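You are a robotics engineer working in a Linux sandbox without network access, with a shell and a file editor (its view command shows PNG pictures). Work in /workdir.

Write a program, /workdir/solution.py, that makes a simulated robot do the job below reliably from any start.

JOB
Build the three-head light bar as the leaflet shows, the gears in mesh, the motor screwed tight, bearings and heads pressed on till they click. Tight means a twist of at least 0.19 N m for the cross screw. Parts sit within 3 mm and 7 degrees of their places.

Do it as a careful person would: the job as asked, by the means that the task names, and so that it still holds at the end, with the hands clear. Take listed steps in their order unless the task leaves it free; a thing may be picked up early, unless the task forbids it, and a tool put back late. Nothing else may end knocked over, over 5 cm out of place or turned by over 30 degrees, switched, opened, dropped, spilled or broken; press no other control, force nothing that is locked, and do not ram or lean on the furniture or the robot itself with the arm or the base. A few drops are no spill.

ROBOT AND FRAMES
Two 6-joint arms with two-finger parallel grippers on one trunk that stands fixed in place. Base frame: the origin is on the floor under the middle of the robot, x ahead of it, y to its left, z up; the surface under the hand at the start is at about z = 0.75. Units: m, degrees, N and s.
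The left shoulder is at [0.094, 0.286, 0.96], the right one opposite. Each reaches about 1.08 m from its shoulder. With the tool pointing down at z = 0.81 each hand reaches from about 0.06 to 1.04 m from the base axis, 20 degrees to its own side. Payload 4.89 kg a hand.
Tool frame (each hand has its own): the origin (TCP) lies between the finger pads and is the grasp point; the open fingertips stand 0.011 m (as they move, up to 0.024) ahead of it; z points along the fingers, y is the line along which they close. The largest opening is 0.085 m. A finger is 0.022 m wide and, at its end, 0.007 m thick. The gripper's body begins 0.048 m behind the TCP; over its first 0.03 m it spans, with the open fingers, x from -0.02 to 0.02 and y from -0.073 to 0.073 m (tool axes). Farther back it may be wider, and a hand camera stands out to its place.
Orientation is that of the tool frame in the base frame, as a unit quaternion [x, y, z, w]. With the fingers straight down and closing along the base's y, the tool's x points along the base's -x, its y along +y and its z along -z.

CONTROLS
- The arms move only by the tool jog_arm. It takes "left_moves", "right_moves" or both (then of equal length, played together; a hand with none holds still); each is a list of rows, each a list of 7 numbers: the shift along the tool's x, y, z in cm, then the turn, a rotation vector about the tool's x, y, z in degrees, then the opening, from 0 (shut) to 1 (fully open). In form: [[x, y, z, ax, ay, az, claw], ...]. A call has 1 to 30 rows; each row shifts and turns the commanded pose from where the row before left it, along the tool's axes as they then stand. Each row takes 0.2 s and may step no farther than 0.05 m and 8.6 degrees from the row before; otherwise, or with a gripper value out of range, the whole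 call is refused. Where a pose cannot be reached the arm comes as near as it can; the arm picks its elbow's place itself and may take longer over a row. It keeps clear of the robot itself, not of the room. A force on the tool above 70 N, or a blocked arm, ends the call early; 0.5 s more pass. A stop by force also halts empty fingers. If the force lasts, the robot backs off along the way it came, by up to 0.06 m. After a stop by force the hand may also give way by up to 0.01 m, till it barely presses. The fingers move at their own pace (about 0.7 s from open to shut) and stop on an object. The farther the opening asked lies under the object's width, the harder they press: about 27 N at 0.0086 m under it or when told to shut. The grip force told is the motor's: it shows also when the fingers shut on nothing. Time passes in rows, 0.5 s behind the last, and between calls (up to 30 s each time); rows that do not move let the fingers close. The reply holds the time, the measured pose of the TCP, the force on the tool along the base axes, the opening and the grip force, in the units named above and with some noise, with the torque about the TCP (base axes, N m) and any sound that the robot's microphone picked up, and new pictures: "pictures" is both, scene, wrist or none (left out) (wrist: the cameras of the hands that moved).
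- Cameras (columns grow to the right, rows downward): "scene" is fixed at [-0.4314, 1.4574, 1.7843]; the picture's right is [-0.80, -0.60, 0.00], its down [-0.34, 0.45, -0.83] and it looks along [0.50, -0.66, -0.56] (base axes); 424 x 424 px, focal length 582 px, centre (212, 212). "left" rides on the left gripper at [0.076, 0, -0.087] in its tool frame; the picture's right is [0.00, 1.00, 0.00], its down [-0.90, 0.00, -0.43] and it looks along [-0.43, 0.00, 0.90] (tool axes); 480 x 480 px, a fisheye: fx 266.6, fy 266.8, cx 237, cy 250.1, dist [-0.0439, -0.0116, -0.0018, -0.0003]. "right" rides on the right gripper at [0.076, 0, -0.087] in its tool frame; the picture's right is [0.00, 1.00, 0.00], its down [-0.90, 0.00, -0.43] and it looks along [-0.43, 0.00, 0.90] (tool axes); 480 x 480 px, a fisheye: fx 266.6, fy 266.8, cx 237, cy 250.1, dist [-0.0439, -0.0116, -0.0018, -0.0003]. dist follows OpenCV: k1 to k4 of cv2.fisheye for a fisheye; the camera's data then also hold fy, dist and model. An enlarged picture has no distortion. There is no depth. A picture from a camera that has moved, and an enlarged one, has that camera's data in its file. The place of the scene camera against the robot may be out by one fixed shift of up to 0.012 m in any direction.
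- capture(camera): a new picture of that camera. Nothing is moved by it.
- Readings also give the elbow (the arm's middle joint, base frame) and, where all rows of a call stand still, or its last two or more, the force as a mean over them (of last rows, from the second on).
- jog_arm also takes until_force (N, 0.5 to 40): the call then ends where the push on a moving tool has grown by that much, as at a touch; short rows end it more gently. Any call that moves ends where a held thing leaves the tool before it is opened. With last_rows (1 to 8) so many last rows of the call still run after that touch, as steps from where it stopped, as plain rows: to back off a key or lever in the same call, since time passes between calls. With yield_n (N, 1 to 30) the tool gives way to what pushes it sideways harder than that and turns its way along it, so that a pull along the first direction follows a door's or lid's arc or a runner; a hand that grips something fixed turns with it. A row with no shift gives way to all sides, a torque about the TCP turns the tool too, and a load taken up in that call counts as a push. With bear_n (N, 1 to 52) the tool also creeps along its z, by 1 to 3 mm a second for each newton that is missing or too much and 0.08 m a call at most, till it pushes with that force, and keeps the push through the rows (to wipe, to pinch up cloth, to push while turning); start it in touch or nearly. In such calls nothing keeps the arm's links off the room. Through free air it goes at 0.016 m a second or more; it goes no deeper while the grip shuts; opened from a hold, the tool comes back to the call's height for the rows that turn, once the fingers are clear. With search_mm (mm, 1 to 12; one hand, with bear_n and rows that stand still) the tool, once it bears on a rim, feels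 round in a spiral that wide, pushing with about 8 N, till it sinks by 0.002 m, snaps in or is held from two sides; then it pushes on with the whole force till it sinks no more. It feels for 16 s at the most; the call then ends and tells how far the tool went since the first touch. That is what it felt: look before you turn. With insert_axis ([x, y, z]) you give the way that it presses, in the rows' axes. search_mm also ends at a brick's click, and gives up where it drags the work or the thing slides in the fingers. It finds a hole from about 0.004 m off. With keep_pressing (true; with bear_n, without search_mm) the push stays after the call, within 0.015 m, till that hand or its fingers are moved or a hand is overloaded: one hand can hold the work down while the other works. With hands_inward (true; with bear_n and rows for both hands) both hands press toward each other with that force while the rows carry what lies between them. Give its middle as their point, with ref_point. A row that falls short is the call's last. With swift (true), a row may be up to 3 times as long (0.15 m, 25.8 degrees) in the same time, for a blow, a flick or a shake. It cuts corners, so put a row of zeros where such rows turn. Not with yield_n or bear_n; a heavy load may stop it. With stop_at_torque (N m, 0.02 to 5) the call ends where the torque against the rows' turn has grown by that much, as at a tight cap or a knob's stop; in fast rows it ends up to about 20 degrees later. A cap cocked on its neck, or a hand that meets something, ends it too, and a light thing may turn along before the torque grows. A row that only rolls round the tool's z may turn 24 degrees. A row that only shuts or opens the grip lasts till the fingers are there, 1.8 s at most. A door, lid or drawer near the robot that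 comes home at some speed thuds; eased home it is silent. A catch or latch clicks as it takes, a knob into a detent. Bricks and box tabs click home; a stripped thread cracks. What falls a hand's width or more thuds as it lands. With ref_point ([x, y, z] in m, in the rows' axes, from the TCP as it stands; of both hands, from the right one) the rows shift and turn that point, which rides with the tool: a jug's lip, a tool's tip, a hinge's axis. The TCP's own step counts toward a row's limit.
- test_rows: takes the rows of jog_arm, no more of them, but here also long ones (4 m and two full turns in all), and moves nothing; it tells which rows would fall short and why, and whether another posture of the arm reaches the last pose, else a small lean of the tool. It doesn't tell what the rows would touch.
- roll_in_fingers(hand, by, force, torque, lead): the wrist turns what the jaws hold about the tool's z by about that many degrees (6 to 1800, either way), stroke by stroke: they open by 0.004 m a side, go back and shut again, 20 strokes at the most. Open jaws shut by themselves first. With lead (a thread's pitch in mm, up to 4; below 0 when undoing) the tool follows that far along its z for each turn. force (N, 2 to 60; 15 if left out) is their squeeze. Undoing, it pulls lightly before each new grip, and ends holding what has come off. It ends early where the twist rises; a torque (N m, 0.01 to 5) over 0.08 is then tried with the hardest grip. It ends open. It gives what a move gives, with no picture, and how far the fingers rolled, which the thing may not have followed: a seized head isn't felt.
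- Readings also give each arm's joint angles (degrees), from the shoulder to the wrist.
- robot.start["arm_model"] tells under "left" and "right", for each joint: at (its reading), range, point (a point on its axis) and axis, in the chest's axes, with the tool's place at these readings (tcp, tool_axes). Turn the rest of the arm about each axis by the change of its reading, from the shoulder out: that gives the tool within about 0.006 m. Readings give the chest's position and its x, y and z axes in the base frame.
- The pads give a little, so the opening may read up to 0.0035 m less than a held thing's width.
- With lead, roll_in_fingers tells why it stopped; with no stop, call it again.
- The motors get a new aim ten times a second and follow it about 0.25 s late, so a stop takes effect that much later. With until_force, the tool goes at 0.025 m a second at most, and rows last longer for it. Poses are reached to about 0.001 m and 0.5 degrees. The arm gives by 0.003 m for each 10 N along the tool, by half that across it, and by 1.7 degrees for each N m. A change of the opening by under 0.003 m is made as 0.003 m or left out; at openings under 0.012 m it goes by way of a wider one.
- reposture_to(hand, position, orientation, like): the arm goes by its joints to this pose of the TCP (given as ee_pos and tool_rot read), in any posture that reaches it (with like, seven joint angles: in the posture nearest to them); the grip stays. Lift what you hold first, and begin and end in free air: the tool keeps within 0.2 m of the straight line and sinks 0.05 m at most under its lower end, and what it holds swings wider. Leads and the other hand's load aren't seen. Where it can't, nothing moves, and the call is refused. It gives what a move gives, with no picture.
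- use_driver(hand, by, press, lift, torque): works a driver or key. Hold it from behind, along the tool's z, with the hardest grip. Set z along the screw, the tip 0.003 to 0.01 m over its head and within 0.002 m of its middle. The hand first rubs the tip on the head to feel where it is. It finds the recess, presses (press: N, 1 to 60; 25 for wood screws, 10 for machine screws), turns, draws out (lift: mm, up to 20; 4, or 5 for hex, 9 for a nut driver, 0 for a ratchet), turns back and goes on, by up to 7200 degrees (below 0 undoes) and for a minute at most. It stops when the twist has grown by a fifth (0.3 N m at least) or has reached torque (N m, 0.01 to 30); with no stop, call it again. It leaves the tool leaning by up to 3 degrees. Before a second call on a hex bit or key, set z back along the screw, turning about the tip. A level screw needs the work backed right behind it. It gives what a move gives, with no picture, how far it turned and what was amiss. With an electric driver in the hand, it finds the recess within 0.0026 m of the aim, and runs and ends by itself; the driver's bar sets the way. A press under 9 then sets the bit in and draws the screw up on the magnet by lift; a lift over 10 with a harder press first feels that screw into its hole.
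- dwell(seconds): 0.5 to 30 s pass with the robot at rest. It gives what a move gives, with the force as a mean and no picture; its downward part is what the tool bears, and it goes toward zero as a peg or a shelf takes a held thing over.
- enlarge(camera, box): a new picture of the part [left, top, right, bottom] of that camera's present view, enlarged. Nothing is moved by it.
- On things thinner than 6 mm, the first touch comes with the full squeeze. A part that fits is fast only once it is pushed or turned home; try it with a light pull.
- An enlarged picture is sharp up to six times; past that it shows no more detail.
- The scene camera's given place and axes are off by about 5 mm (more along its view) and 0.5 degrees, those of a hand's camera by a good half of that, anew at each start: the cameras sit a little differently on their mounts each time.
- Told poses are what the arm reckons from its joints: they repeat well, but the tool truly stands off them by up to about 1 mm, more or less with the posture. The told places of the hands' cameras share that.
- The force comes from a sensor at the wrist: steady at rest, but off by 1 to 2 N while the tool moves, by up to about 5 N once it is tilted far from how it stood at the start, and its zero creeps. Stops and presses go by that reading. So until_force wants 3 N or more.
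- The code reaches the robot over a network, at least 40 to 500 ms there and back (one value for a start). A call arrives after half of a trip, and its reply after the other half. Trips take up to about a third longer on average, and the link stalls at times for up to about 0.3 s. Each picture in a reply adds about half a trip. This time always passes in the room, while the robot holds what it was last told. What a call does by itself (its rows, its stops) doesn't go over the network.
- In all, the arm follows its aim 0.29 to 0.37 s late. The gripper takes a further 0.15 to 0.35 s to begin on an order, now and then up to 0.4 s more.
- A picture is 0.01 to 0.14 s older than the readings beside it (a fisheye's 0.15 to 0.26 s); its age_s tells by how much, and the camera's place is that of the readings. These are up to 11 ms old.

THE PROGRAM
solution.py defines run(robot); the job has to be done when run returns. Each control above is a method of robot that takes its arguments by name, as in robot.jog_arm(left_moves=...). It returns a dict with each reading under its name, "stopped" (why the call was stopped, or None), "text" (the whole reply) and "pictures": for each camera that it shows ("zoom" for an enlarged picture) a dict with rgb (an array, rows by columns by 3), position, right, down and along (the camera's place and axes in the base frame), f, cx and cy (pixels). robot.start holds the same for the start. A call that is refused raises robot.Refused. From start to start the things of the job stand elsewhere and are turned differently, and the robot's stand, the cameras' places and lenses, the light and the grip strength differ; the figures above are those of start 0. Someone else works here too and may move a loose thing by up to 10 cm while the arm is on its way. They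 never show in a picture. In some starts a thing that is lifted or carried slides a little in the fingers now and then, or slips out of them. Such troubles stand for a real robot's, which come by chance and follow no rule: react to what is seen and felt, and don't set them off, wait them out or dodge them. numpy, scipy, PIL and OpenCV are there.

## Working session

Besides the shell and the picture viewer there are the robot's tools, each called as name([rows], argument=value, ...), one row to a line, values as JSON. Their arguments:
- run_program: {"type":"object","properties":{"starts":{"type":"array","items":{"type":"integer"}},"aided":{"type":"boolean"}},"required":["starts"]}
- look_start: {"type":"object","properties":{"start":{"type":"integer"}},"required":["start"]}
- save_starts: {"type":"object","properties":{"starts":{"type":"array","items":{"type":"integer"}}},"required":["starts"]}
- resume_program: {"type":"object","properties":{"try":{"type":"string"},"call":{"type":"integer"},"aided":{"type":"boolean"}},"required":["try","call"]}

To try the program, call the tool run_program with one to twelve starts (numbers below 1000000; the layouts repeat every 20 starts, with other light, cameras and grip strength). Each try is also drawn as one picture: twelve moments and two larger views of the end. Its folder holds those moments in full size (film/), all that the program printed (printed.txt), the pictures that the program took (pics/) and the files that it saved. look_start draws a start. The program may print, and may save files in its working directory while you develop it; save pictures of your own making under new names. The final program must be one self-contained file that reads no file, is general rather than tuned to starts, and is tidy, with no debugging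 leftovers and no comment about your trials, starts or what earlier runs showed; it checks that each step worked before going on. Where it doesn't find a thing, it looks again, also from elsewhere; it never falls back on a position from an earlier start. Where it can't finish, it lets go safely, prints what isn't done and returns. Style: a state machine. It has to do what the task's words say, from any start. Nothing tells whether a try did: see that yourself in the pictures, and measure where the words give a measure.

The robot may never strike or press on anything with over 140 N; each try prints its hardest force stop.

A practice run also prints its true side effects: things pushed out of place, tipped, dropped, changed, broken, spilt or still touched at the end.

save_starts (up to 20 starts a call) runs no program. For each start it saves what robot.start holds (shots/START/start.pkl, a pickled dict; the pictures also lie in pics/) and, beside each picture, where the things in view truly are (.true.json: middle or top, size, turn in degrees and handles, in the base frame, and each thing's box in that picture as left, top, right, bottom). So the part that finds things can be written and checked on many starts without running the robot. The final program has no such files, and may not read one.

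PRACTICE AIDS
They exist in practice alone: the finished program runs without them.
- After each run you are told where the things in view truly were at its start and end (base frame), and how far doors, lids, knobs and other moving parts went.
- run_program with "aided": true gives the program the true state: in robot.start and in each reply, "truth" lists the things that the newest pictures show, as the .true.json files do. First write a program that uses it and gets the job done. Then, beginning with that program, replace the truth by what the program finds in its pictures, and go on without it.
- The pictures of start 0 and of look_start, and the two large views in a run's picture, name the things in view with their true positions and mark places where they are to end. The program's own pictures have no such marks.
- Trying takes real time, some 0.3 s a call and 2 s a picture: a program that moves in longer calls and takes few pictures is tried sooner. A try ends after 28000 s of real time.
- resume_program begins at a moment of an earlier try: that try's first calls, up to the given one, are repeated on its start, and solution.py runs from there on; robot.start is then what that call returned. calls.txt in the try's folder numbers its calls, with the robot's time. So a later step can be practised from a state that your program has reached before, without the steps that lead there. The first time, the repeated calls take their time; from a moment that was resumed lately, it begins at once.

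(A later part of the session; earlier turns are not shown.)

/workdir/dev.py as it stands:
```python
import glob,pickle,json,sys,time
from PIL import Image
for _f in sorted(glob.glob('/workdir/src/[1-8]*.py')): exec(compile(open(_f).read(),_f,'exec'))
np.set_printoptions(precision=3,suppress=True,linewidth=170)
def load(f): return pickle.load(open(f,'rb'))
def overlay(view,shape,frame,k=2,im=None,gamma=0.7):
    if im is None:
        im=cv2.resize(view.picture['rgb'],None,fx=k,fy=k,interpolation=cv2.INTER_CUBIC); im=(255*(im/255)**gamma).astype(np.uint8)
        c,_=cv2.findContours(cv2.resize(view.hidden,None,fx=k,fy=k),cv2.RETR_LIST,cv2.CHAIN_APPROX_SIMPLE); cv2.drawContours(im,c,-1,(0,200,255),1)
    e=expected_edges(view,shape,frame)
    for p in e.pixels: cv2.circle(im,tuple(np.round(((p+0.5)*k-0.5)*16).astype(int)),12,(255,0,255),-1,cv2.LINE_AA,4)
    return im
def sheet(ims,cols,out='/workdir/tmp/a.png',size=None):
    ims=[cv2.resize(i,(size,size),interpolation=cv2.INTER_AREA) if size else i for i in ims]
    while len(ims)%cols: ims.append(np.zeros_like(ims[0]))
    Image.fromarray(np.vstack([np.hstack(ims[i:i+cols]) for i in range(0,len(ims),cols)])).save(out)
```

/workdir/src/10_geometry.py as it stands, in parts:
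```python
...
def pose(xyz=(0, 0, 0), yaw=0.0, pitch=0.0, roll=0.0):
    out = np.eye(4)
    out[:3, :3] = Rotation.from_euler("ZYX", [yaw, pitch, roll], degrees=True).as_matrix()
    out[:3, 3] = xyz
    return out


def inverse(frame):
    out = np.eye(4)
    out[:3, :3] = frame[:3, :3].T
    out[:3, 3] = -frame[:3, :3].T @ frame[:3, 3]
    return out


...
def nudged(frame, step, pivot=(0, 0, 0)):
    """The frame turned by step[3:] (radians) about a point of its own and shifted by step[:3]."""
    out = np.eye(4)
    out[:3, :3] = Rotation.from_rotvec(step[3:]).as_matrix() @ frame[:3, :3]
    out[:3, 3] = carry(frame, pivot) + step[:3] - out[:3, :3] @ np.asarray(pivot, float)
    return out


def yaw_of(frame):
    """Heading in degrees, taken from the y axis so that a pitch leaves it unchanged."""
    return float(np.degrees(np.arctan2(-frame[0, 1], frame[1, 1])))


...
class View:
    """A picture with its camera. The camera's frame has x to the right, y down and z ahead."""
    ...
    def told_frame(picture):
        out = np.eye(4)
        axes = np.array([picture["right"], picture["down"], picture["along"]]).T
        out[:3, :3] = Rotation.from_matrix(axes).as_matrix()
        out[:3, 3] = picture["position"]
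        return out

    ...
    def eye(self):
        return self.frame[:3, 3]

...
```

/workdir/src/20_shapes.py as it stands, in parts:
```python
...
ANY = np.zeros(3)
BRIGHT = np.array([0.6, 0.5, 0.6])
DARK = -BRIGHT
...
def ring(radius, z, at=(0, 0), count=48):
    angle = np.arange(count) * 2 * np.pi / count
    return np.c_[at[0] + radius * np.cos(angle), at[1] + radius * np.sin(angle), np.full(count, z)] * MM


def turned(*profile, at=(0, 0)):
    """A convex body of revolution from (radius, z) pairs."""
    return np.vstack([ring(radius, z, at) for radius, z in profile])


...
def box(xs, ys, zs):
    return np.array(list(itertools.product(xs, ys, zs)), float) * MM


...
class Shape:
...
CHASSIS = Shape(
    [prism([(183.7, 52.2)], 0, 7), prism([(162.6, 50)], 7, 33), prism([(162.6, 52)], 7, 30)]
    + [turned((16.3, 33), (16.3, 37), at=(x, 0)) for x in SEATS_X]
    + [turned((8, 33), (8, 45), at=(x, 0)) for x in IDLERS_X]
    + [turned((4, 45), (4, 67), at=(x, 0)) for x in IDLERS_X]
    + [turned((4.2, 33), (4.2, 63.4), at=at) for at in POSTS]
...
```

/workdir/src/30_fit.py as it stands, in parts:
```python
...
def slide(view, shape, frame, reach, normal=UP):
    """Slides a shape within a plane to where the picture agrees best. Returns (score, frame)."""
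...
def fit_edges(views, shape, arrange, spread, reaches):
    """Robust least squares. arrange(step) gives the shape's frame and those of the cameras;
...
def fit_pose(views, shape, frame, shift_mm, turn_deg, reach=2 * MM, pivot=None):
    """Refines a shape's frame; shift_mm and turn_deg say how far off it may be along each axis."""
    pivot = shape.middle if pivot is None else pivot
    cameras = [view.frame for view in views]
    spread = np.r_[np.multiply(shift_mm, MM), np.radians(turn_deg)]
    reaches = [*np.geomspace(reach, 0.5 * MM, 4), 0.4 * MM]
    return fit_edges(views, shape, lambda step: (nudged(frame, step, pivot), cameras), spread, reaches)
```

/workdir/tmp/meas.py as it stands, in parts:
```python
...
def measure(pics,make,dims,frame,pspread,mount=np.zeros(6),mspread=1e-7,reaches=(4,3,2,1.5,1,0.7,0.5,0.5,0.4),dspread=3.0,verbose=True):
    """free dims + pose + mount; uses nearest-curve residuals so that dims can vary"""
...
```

View /workdir/tmp/a.png

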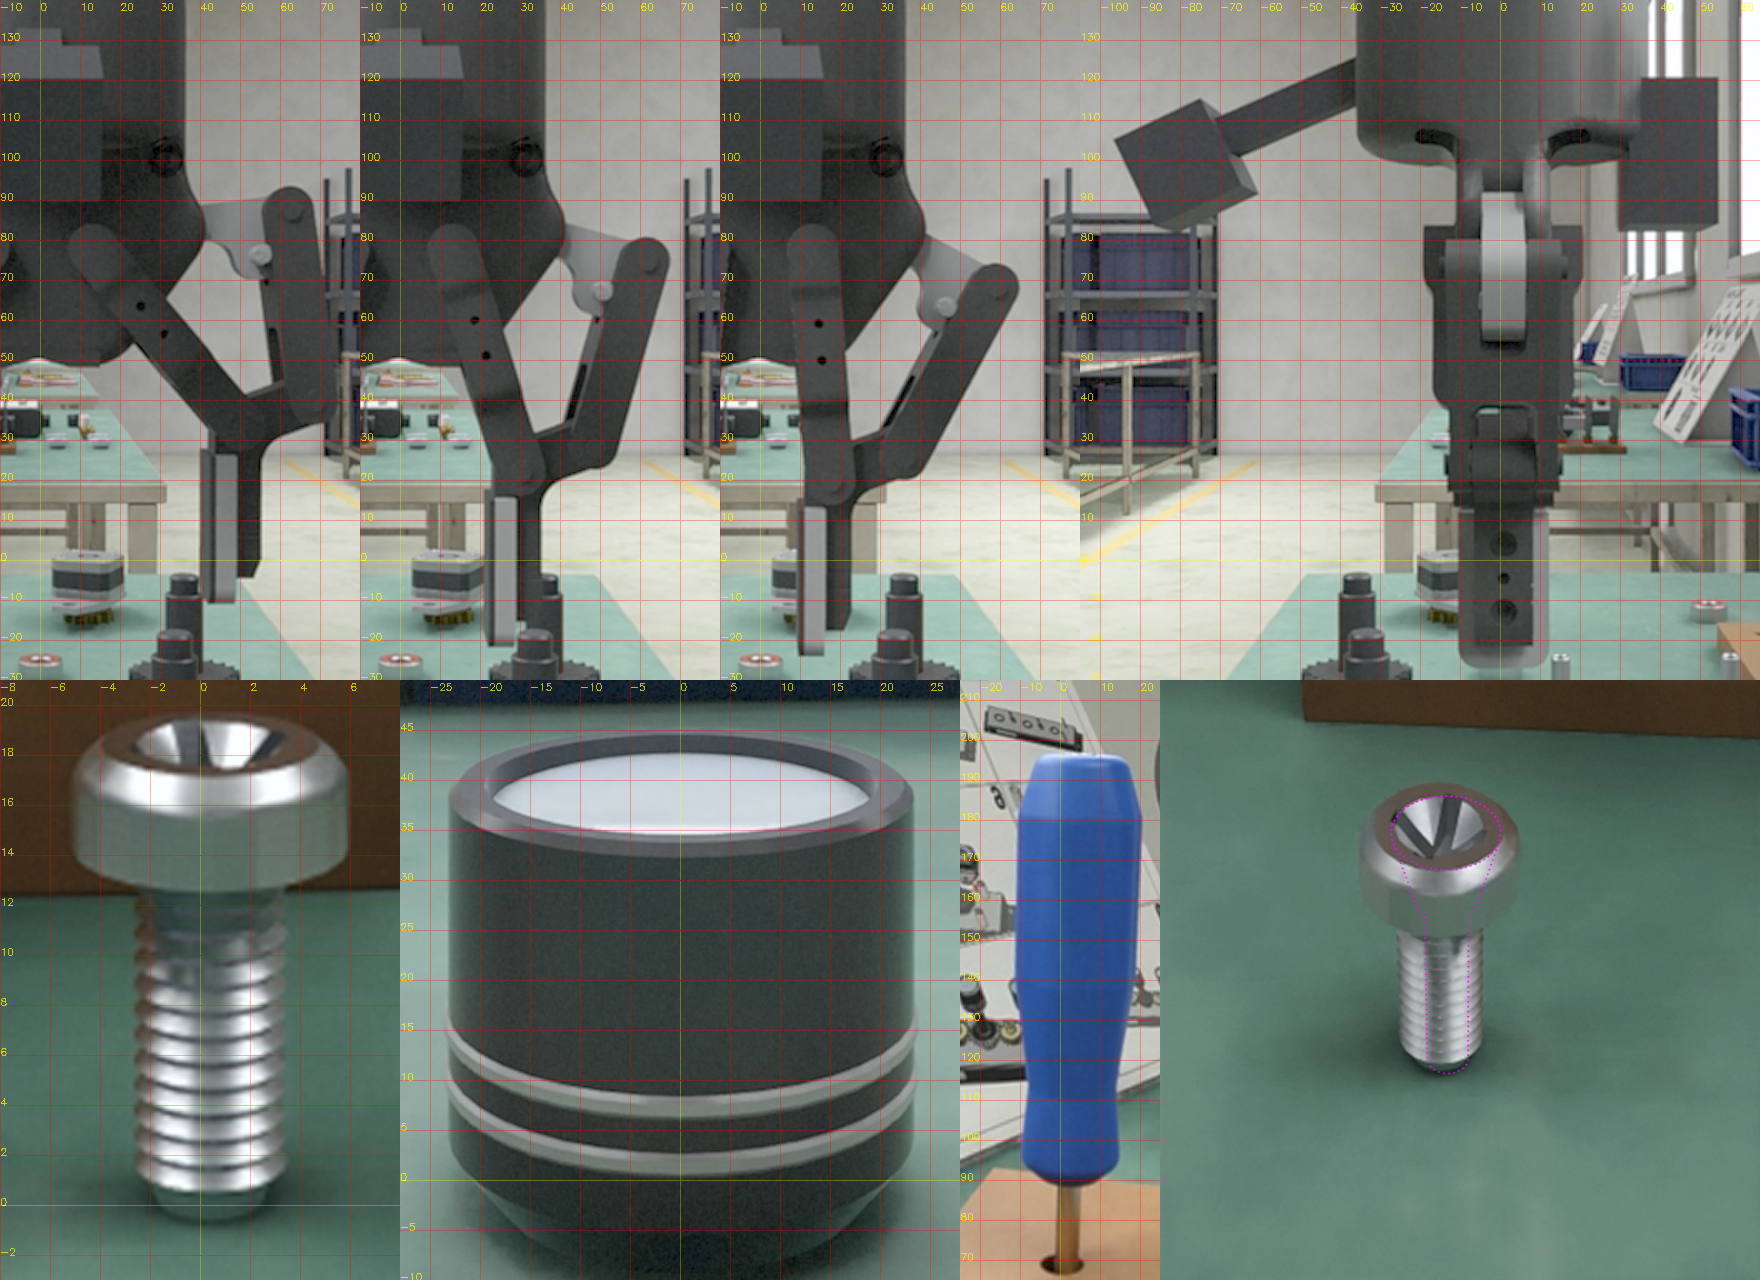

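```bash
cd /workdir
cd tmp; cat > t4.py <<'E'
from meas import *
D='/workdir/runs/007_start0/'
P=[load(D+f'head{i}.pkl') for i in range(9)]
def head(r,r0,z0,c,rl,zl): return Shape([turned((r0,0),(r,z0),(r,40-c),(r-c,40))],DARK,[(ring(rl,zl),BRIGHT)])
d=dict(r=23,r0=17,z0=6,c=1,rl=18.6,zl=38); fr=pose([0.6201,-0.2531,0.75])
views=[View(p) for p in P]; told=[v.frame for v in views]
for v in views: s,f=slide(v,head(**d),fr,0.012); print(round(s,2),f[:3,3]*1000)
sh=head(**d); sh.marks=[]
f=fit_edges(views,sh,lambda x:(nudged(fr,np.r_[x[:2],0,0,0,0]),[t@nudged(np.eye(4),x[2:]) for t in told]),[0.01,0.01,.004,.004,.004,.008,.008,.008],np.geomspace(0.008,0.0004,8))
print(f.match,f.step*1000)
M=f.step[2:]; fr=f.frame
def head2(r,r0,z0,c): return Shape([turned((r0,0),(r,z0),(r,40-c),(r-c,40))],DARK)
views,sh,fr,M=measure(P,head2,dict(r=23,r0=17,z0=6,c=1),fr,[3,3,1e-4,1e-5,1e-5,1e-5],mount=M,mspread=np.r_[[0.002]*3,[0.003]*3],reaches=(1.5,1,0.7,0.5,0.5),dspread=0.3)
P=[load(D+f'screw{i}.pkl') for i in range(3)]+[load('/workdir/runs/005_start0/screw_top.pkl')]
def screw(rs,z1,r,z2,rt,z3): return Shape([turned((rs-.8,0),(rs,1.2),(rs,z1)),turned((r,z1),(r,z2),(rt,z3))],ANY)
v2,sh2,fr2,_=measure(P,screw,dict(rs=2.9,z1=14,r=5.5,z2=17.2,rt=4.4,z3=18.4),pose([0.645,-0.1063,0.75]),[3,3,1,1e-5,1e-5,1e-5],mount=M,reaches=(1,0.7,0.5,0.3,0.3),dspread=0.3)
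sheet([overlay(v,sh,fr)[::-1,::-1] for v in views[:1]+views[6:]]+[overlay(v,sh2,fr2)[::-1,::-1] for v in v2],4,size=400)
E
time python3 t4.py
```

```text
1.0 [ 620.645 -253.1    750.   ]
1.0 [ 620.1   -252.009  750.   ]
1.0 [ 620.645 -254.191  750.   ]
1.0 [ 619.009 -253.645  750.   ]
1.0 [ 622.282 -252.555  750.   ]
0.79 [ 620.1   -254.736  750.   ]
0.87 [ 621.191 -253.1    750.   ]
0.73 [ 621.191 -252.555  750.   ]
0.8 [ 622.827 -255.282  750.   ]
0.7240449438202248 [ 0.041 -0.054  0.111  0.564 -0.647  8.532 -2.361 -2.016]
med res px 0.926 pos [ 620.138 -253.154  750.   ] yaw -0.0 tilt 0.0
mount array([ 0.131,  0.896, -1.311,  8.626, -2.577, -1.735]) [0.021 0.06  0.111 0.127 0.125 0.124]
{'r': (23.03, 0.01), 'r0': (16.86, 0.25), 'z0': (5.72, 0.07), 'c': (0.41, 0.12)}
med res px 1.281 pos [ 644.853 -106.553  750.428] yaw -0.0 tilt 0.0
{'rs': (2.71, 0.02), 'z1': (13.7, 0.06), 'r': (5.22, 0.02), 'z2': (17.17, 0.1), 'rt': (4.71, 0.06), 'z3': (17.85, 0.08)}
real	0m2.004s
user	0m2.111s
sys	0m0.133s
```

View /workdir/tmp/a.png

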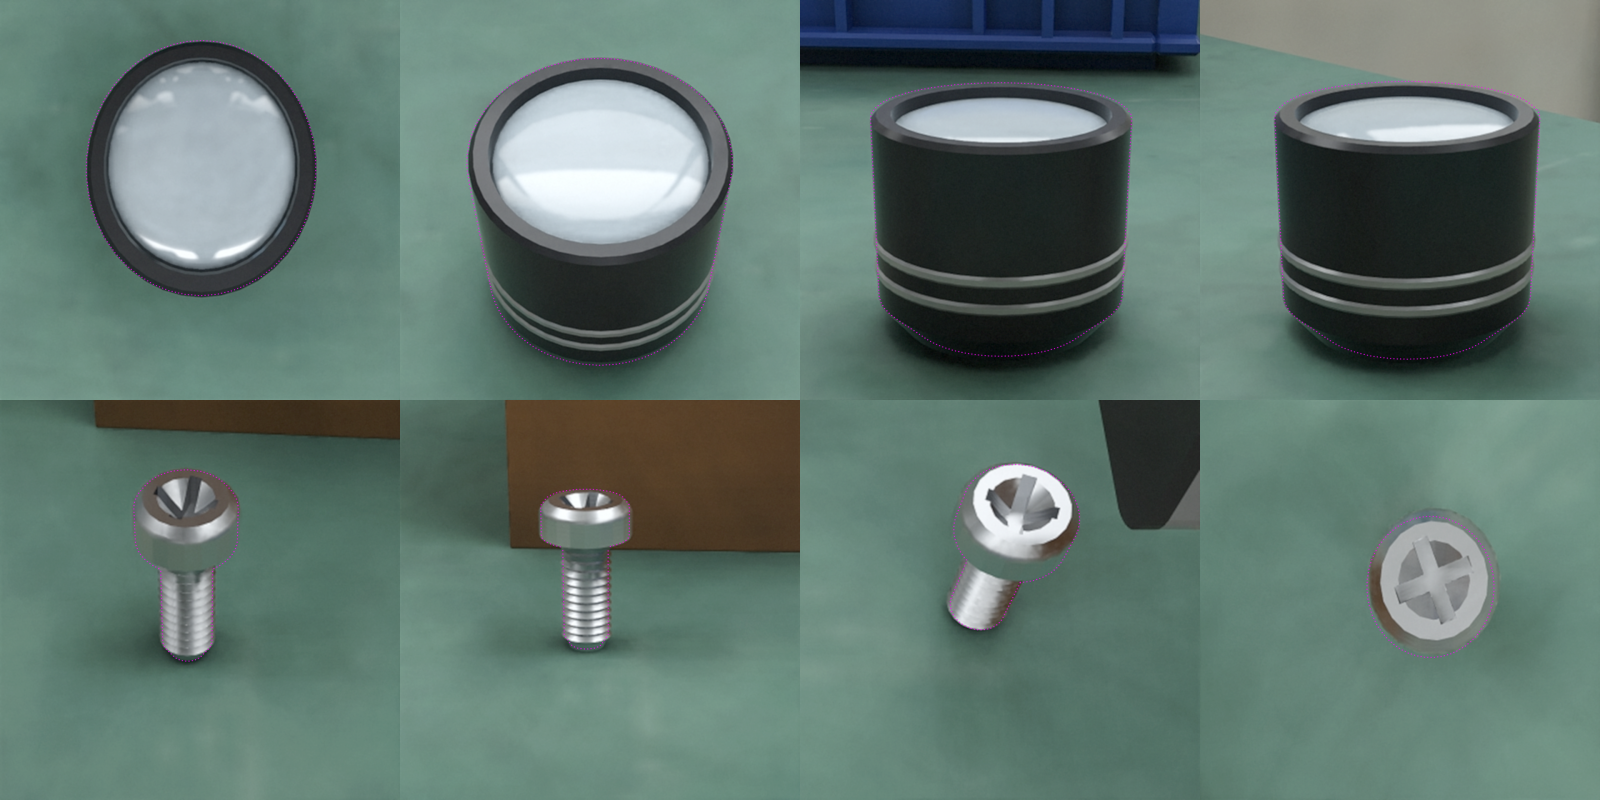

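```bash
cd /workdir/tmp; cat > t5.py <<'E'
from meas import *
D='/workdir/runs/007_start0/'
sh=Shape([turned((17,0),(23,6),(23,38.8),(21.8,40))],DARK)
M=nudged(np.eye(4),np.array([ 0.131,  0.896, -1.311,  8.626, -2.577, -1.735])/1000)
fr=pose([0.62014,-0.25315,0.75])
for i in range(9):
    p=load(D+f'head{i}.pkl'); v=View(p,View.told_frame(p)@M)
    f=fit_pose([v],sh,fr,[3,3,3],[1e-3]*3); print(i,round(yaw_of(p['hand'])),p['hand'][:3,3],round(f.match,2),f.step[:3]*1000,'cam',v.frame[:3,:3].T@f.step[:3]*1000, (inverse(p['hand'])@View.told_frame(p))[:3,3]*1000)
M=nudged(np.eye(4),np.array([-0.971,0.343,-4.095,-0.708,3.092,-3.35])/1000)
fr=pose([0.56318,0.2552,0.751],-89.23)
for p in [load(f'/workdir/runs/005_start0/ch{i}.pkl') for i in (0,1,2,3,6,7,8,9,10)]+[load(f'/workdir/runs/004_start0/{n}.pkl') for n in ('posts_top','posts_side','mid_side')]:
    v=View(p,View.told_frame(p)@M)
    f=fit_pose([v],CHASSIS,fr,[3,3,3],[1e-3]*3); g=fit_pose([v],CHASSIS,fr,[3,3,3],[1]*3); print(p['tp'],round(yaw_of(v.frame)),round(f.match,2),f.step[:3]*1000,round(g.match,2),g.step*1000)
# pads
def pads(y0,y1,z0,z1,x):
    return Shape([box((-x,x),(s*y0,s*y1),(z0,z1)) for s in (1,-1)],ANY)
ims=[]
for n in (85,45,20,0):
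    p=load(D+f'own{n}.pkl'); v=View(p,p['told_mount']@M); w=p['width']*500; t=-33.1+np.sqrt(57.2**2-(w-5.7)**2)
    ims.append(overlay(v,pads(w,w+7,-t,-t+37.5,11),np.eye(4),gamma=0.6)[::-1,::-1])
sheet(ims[:2],2)
E
time python3 t5.py
```

```text
0 0 [ 0.696 -0.253  0.831] 1.0 [-0.234 -0.14   1.009] cam [-0.143  0.214 -1.013] [-75.6  -1.   85.9]
1 90 [ 0.62  -0.177  0.831] 1.0 [-0.019 -0.02   0.755] cam [ 0.018  0.302 -0.693] [-77.598  -0.777  85.802]
2 -90 [ 0.621 -0.328  0.831] 1.0 [ 0.026 -0.022  1.011] cam [ 0.025  0.443 -0.909] [-75.362   0.934  85.78 ]
3 -150 [ 0.554 -0.29   0.831] 1.0 [-0.348  0.049  0.772] cam [-0.218  0.577 -0.582] [-76.456   1.287  85.737]
4 0 [ 0.696 -0.252  0.971] 1.0 [0.011 0.002 1.246] cam [-0.006  0.538 -1.124] [-75.402  -0.892  85.797]
5 -90 [ 0.62  -0.252  0.971] 0.66 [-0.163 -0.183 -0.177] cam [-0.163  0.09   0.238] [-75.335   1.328  85.918]
6 0 [ 0.59  -0.252  0.821] 0.88 [ 0.132 -0.178  0.861] cam [-0.18   0.482 -0.725] [-75.369  -1.151  85.749]
7 0 [ 0.54  -0.253  0.822] 0.61 [-0.531 -0.019 -0.579] cam [-0.018 -0.749 -0.235] [-76.369  -0.908  85.304]
8 -45 [ 0.564 -0.196  0.821] 0.6 [-0.098  0.242 -0.599] cam [ 0.102 -0.645  0.037] [-75.593   0.477  84.955]
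[0.6  0.38 0.87] -90 0.97 [-0.24   0.521  0.835] 0.97 [-0.29   0.494  0.835  0.745  2.05  -0.657]
[0.563 0.42  0.87 ] 0 0.98 [0.062 0.342 0.652] 0.98 [-0.038  0.335  0.601  0.475 -0.602 -1.046]
[0.52 0.4  0.87] 60 0.99 [0.017 0.392 0.757] 0.99 [-0.034  0.388  0.824 -0.378 -1.332 -0.4  ]
[0.533 0.382 0.87 ] 98 0.93 [0.3   0.502 0.823] 0.93 [ 0.3    0.51   0.865 -0.721  0.504 -0.008]
[0.563 0.28  0.871] 0 0.9 [-0.019 -0.416  0.675] 0.9 [-0.009 -0.417  0.677  0.044  0.112 -0.214]
[0.563 0.17  0.871] 0 0.93 [ 0.064 -0.599  0.673] 0.93 [ 0.087 -0.599  0.607 -0.618 -0.824 -0.311]
[0.6  0.13 0.87] -90 0.99 [-0.116 -0.533  1.017] 0.99 [-0.097 -0.539  1.06   0.534 -0.21  -0.207]
[0.6  0.25 1.02] -90 0.89 [-0.123  0.088  1.655] 0.9 [-0.113  0.12   1.715 -0.255  2.    -0.416]
[0.563 0.22  1.02 ] -180 0.94 [-0.165  0.298  1.655] 0.94 [-0.145  0.328  1.602 -1.521  1.306  0.487]
[0.577 0.31  0.841] -170 0.85 [-0.119  0.615  0.559] 0.86 [-0.084  0.614  0.553  0.059 -0.061  0.309]
[0.545 0.483 0.845] -170 0.87 [0.039 1.411 0.256] 0.87 [ 0.094  1.367  0.225  0.035 -0.447  0.89 ]
[0.47  0.314 0.846] -110 0.84 [-0.509  0.404  0.398] 0.83 [-0.091  0.24   0.167 -0.743 -1.444 -1.775]
real	0m1.551s
user	0m1.629s
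sys	0m0.123s
```

View /workdir/tmp/a.png

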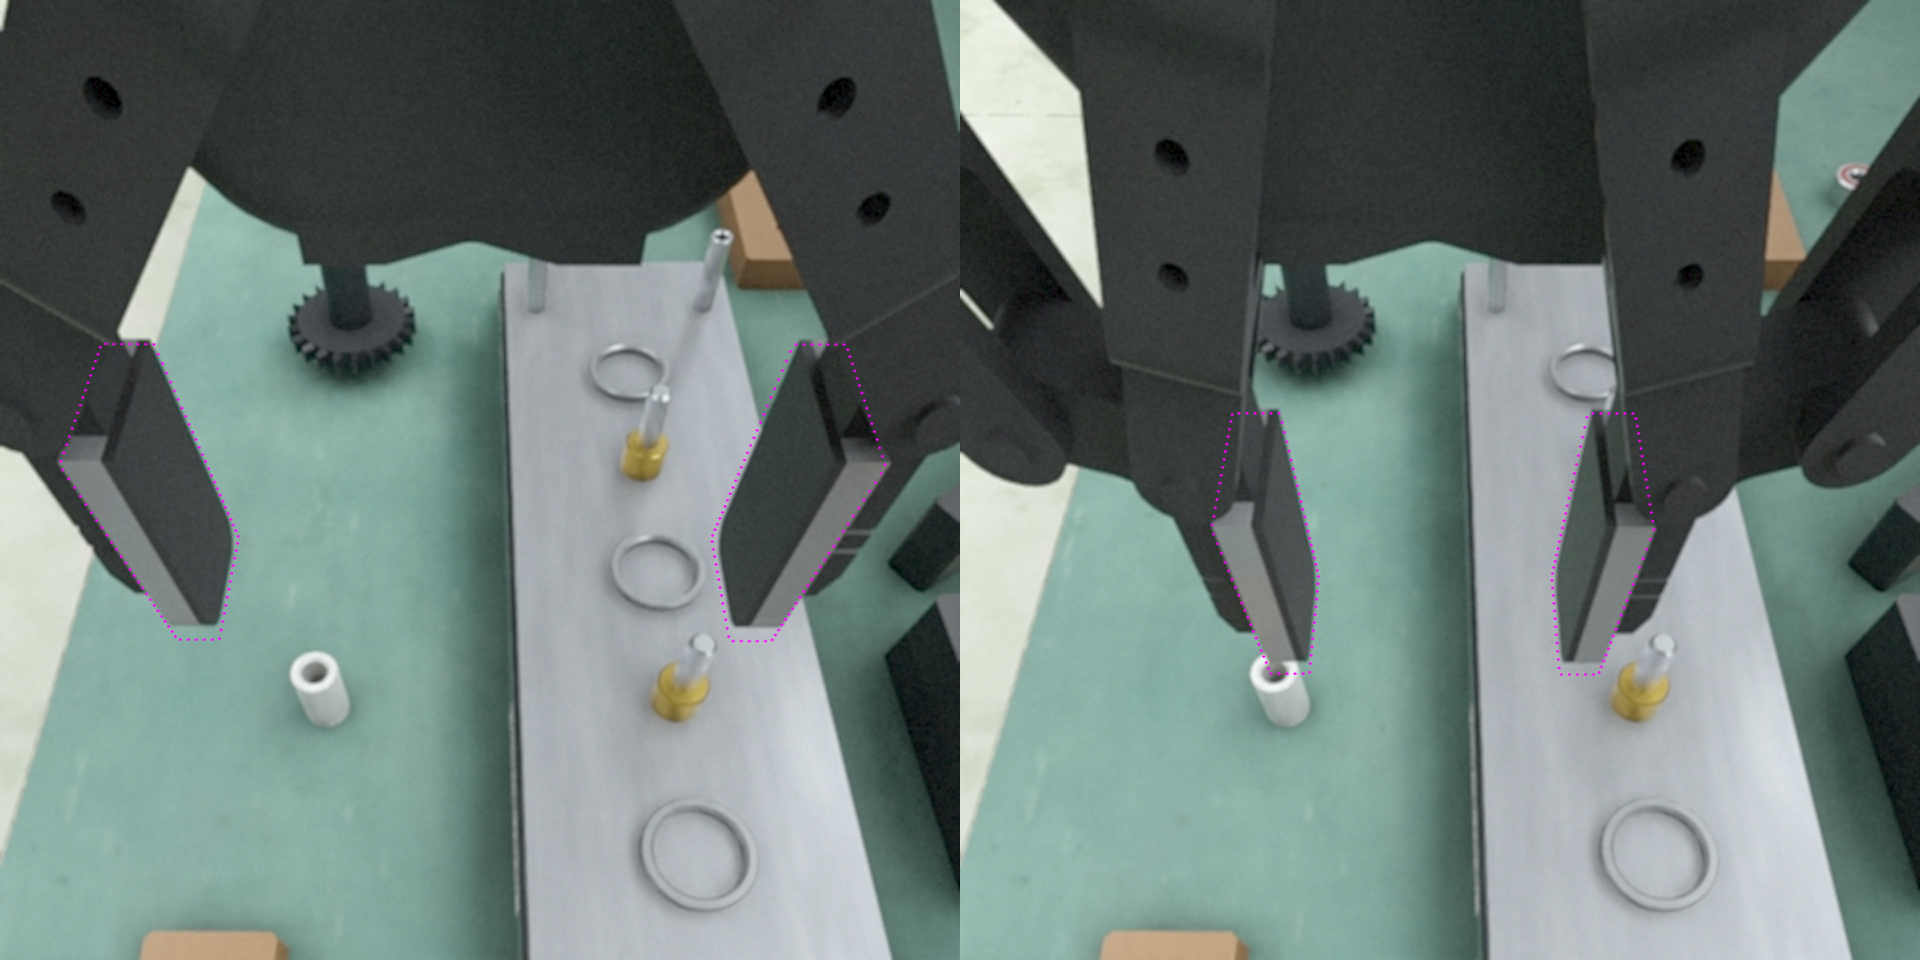

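```bash
cd /workdir && ls && wc -l src/*.py
```

```text
dev.py
devlog.py
exp1.py
lib0.py
mont.py
pics
runs
shots
solution.py
src
start0
tmp
  139 src/10_geometry.py
   99 src/20_shapes.py
  163 src/30_fit.py
  105 src/50_arm.py
  506 total
```

```bash
cd /workdir && cat src/10_geometry.py src/20_shapes.py
```

```text
"""Builds the three-head light bar in the order of the leaflet.

Frames: a pose is a 4x4 matrix. A part's frame has its origin in the middle of its foot and z up.
The "hand frame" is the tool frame turned half round its y axis, so that it lies along the base
axes when the fingers point straight down; the hand's camera then sits on its -x side.
"""
import itertools
from dataclasses import dataclass, field

import cv2
import numpy as np
from scipy import ndimage
from scipy.spatial.transform import Rotation

MM = 1e-3
BENCH_Z = 0.75
UP = np.array([0.0, 0.0, 1.0])


# ---------------------------------------------------------------------------------------------
# Geometry
# ---------------------------------------------------------------------------------------------

def pose(xyz=(0, 0, 0), yaw=0.0, pitch=0.0, roll=0.0):
    out = np.eye(4)
    out[:3, :3] = Rotation.from_euler("ZYX", [yaw, pitch, roll], degrees=True).as_matrix()
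    out[:3, 3] = xyz
    return out


def inverse(frame):
    out = np.eye(4)
    out[:3, :3] = frame[:3, :3].T
    out[:3, 3] = -frame[:3, :3].T @ frame[:3, 3]
    return out


def carry(frame, points):
    """Points given in a frame, as seen from outside it."""
    return np.asarray(points, float) @ frame[:3, :3].T + frame[:3, 3]


def shifted(frame, by):
    out = frame.copy()
    out[:3, 3] += by
    return out


def nudged(frame, step, pivot=(0, 0, 0)):
    """The frame turned by step[3:] (radians) about a point of its own and shifted by step[:3]."""
    out = np.eye(4)
    out[:3, :3] = Rotation.from_rotvec(step[3:]).as_matrix() @ frame[:3, :3]
    out[:3, 3] = carry(frame, pivot) + step[:3] - out[:3, :3] @ np.asarray(pivot, float)
    return out


def yaw_of(frame):
    """Heading in degrees, taken from the y axis so that a pitch leaves it unchanged."""
    return float(np.degrees(np.arctan2(-frame[0, 1], frame[1, 1])))


def tilt_of(frame):
    return float(np.degrees(np.arccos(np.clip(frame[2, 2], -1, 1))))


def wrap(angle, period=360.0):
    return (angle + period / 2) % period - period / 2


def length(vector):
    return float(np.linalg.norm(vector))


def apart(a, b):
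    """Level distance between the origins of two frames."""
    return length(a[:2, 3] - b[:2, 3])


class View:
    """A picture with its camera. The camera's frame has x to the right, y down and z ahead."""

    def __init__(self, picture, frame=None):
        self.picture = picture
        self.frame = self.told_frame(picture) if frame is None else frame
        self.focal = np.array([picture["f"], picture.get("fy", picture["f"])])
        self.centre = np.array([picture["cx"], picture["cy"]]) - 0.5
        self.dist = picture["dist"] if picture.get("model") == "fisheye" else None
        self.size = picture["rgb"].shape[0]
        self.hidden = np.zeros((self.size, self.size), np.uint8)

    @staticmethod
    def told_frame(picture):
        out = np.eye(4)
        axes = np.array([picture["right"], picture["down"], picture["along"]]).T
        out[:3, :3] = Rotation.from_matrix(axes).as_matrix()
        out[:3, 3] = picture["position"]
        return out

    @property
    def eye(self):
        return self.frame[:3, 3]

    def smooth(self, sigma):
        return cv2.GaussianBlur(self.picture["rgb"].astype(np.float32), (0, 0), sigma)

    def _bend(self, angle):
        return 1 + np.polyval([*self.dist[::-1], 0], angle ** 2)

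    def project(self, points):
        local = (points - self.eye) @ self.frame[:3, :3]
        if self.dist is None:
            flat = local[..., :2] / np.maximum(local[..., 2:], 5 * MM)
        else:
            off = np.linalg.norm(local[..., :2], axis=-1, keepdims=True) + 1e-12
            angle = np.minimum(np.arctan2(off, local[..., 2:]), 1.5)
            flat = local[..., :2] / off * angle * self._bend(angle)
        return flat * self.focal + self.centre

    def pixels_per_metre(self, point):
        return self.focal[0] / length(point - self.eye)

    def fill(self, mask, solids):
        """Paints convex solids, given by their corners, into a mask of the picture's size."""
        for corners in solids:
            hull = cv2.convexHull(np.clip(self.project(corners), -4000, 4000).astype(np.float32))
            cv2.fillConvexPoly(mask, np.round(hull * 16).astype(np.int32), 1, shift=4)
        return mask

    def hide(self, solids):
        self.fill(self.hidden, solids)
        return self


def sample(image, pixels, how=cv2.INTER_LINEAR, outside=0):
    """The image's values at an array of (column, row) places."""
    pixels = np.asarray(pixels, np.float32)
    if pixels.ndim == 2:
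        return sample(image, pixels[None], how, outside)[0]
    return cv2.remap(image, pixels[..., 0], pixels[..., 1], how, borderValue=outside)


# ---------------------------------------------------------------------------------------------
# What the things look like: unions of convex solids, with marks on their faces (sizes in mm)
# ---------------------------------------------------------------------------------------------

# How the colour inside an edge differs from the colour outside it.
ANY = np.zeros(3)
BRIGHT = np.array([0.6, 0.5, 0.6])
DARK = -BRIGHT
RED = np.array([0.7, -0.6, -0.6])
YELLOW = np.array([1.0, 0.0, -1.0])
BLUE = np.array([-0.5, -0.7, 1.0])


def ring(radius, z, at=(0, 0), count=48):
    angle = np.arange(count) * 2 * np.pi / count
    return np.c_[at[0] + radius * np.cos(angle), at[1] + radius * np.sin(angle), np.full(count, z)] * MM


def turned(*profile, at=(0, 0)):
    """A convex body of revolution from (radius, z) pairs."""
    return np.vstack([ring(radius, z, at) for radius, z in profile])


def mirrored(quarter, z):
    """An anticlockwise outline from its corners in the first quadrant."""
    q = np.array(quarter, float)
    flat = np.vstack([q, q[::-1] * (-1, 1), -q, q[::-1] * (1, -1)])
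    return np.c_[flat, np.full(len(flat), z)] * MM


def prism(quarter, low, high):
    return np.vstack([mirrored(quarter, low), mirrored(quarter, high)])


def box(xs, ys, zs):
    return np.array(list(itertools.product(xs, ys, zs)), float) * MM


def teeth(count, root, tip, low, high):
    """Gear teeth, the first along x, with a ridge on top and below."""
    tooth = np.vstack([box([root - 0.3], (-1.75, 1.75), (low + 2, high - 2)),
                       box([tip], (-0.6, 0.6), (low + 2, high - 2)),
                       box((root - 0.3, tip), (-0.25, 0.25), (low, high))])
    return [carry(pose(yaw=360 * k / count), tooth) for k in range(count)]


@dataclass
class Shape:
    solids: list
    outline: object = None                      # colour cue of the outline; None leaves it unused
    marks: list = field(default_factory=list)   # (anticlockwise level loop, colour cue), seen from above

    def __post_init__(self):
        self.corners = np.vstack(self.solids)
        self.height = self.corners[:, 2].max()
        self.radius = np.linalg.norm(self.corners[:, :2], axis=1).max()
        self.middle = np.array([0, 0, self.height / 2])
        self.reach = np.linalg.norm(self.corners - self.middle, axis=1).max()

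    def at(self, frame):
        return [carry(frame, corners) for corners in self.solids]


SEATS_X = (-85.0, 18.0, 121.0)
IDLERS_X = (-33.5, 69.5)
MOTOR_X = -129.0
POSTS = ((MOTOR_X, -37.0), (MOTOR_X, 37.0))
ENDS_X = (-173.6, 173.6)
PINS = tuple(itertools.product(ENDS_X, (-30.0, 30.0)))

CHASSIS = Shape(
    [prism([(183.7, 52.2)], 0, 7), prism([(162.6, 50)], 7, 33), prism([(162.6, 52)], 7, 30)]
    + [turned((16.3, 33), (16.3, 37), at=(x, 0)) for x in SEATS_X]
    + [turned((8, 33), (8, 45), at=(x, 0)) for x in IDLERS_X]
    + [turned((4, 45), (4, 67), at=(x, 0)) for x in IDLERS_X]
    + [turned((4.2, 33), (4.2, 63.4), at=at) for at in POSTS]
    + [turned((3, 7), (3, 21.5), at=at) for at in PINS],
    marks=[(mirrored([(162.6, 50)], 33), BRIGHT)]
    + [(ring(16.25, 36.2, (x, 0)), ANY) for x in SEATS_X]
    + [(ring(7.7, 45, (x, 0)), YELLOW) for x in IDLERS_X]
    + [(ring(2.75, 62.7, at), DARK) for at in POSTS])
BEARING = Shape(
    [turned((13, 0), (13, 11.4), (12.4, 12))],
    marks=[(ring(10.75, 12.1), RED), (ring(7.8, 12.1), -RED), (ring(5.2, 11), DARK)])
SPINDLE = Shape(
    [turned((5, 0), (5, 10)), turned((25.5, 10), (25.5, 18)), turned((10.4, 18), (10.4, 59.3), (9.6, 60)),
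     turned((7.9, 60), (7.9, 68.7), (6.5, 70))] + teeth(22, 25.5, 30.6, 10, 18), DARK)
IDLER = Shape(
    [turned((20.5, 0), (20.5, 8)), turned((10.3, 8), (10.3, 19.4), (9.7, 20))] + teeth(18, 20.5, 25.6, 0, 8),
    YELLOW, [(ring(4.3, 20), DARK)])
SLEEVE = Shape([turned((8.05, 0), (8.05, 26.1), (7.45, 26.7))], BRIGHT, [(ring(4.55, 25.6), DARK)])
MOTOR = Shape(
    [prism([(21, 16), (16, 21)], 18.7, 45), prism([(21, 21.5), (9.1, 46.1)], 14.7, 18.7), turned((13, 0), (13, 14.7))],
    ANY, [(ring(7.95, 45), DARK), (ring(4.05, 45), BRIGHT)] + [(ring(4.55, 18.7, (0, y)), ANY) for _, y in POSTS])
SCREW = Shape([turned((2.4, 0), (2.4, 12)), turned((4.75, 12), (4.75, 14.8), (3.9, 16))], ANY)
HEAD = Shape([turned((18, 0), (18, 8)), turned((23, 8), (23, 39.2), (22.2, 40))], DARK, [(ring(18.8, 38), BRIGHT)])
BLOCK = Shape([prism([(9.7, 50.4), (8.4, 51.7)], 0, 36)], DARK)
```

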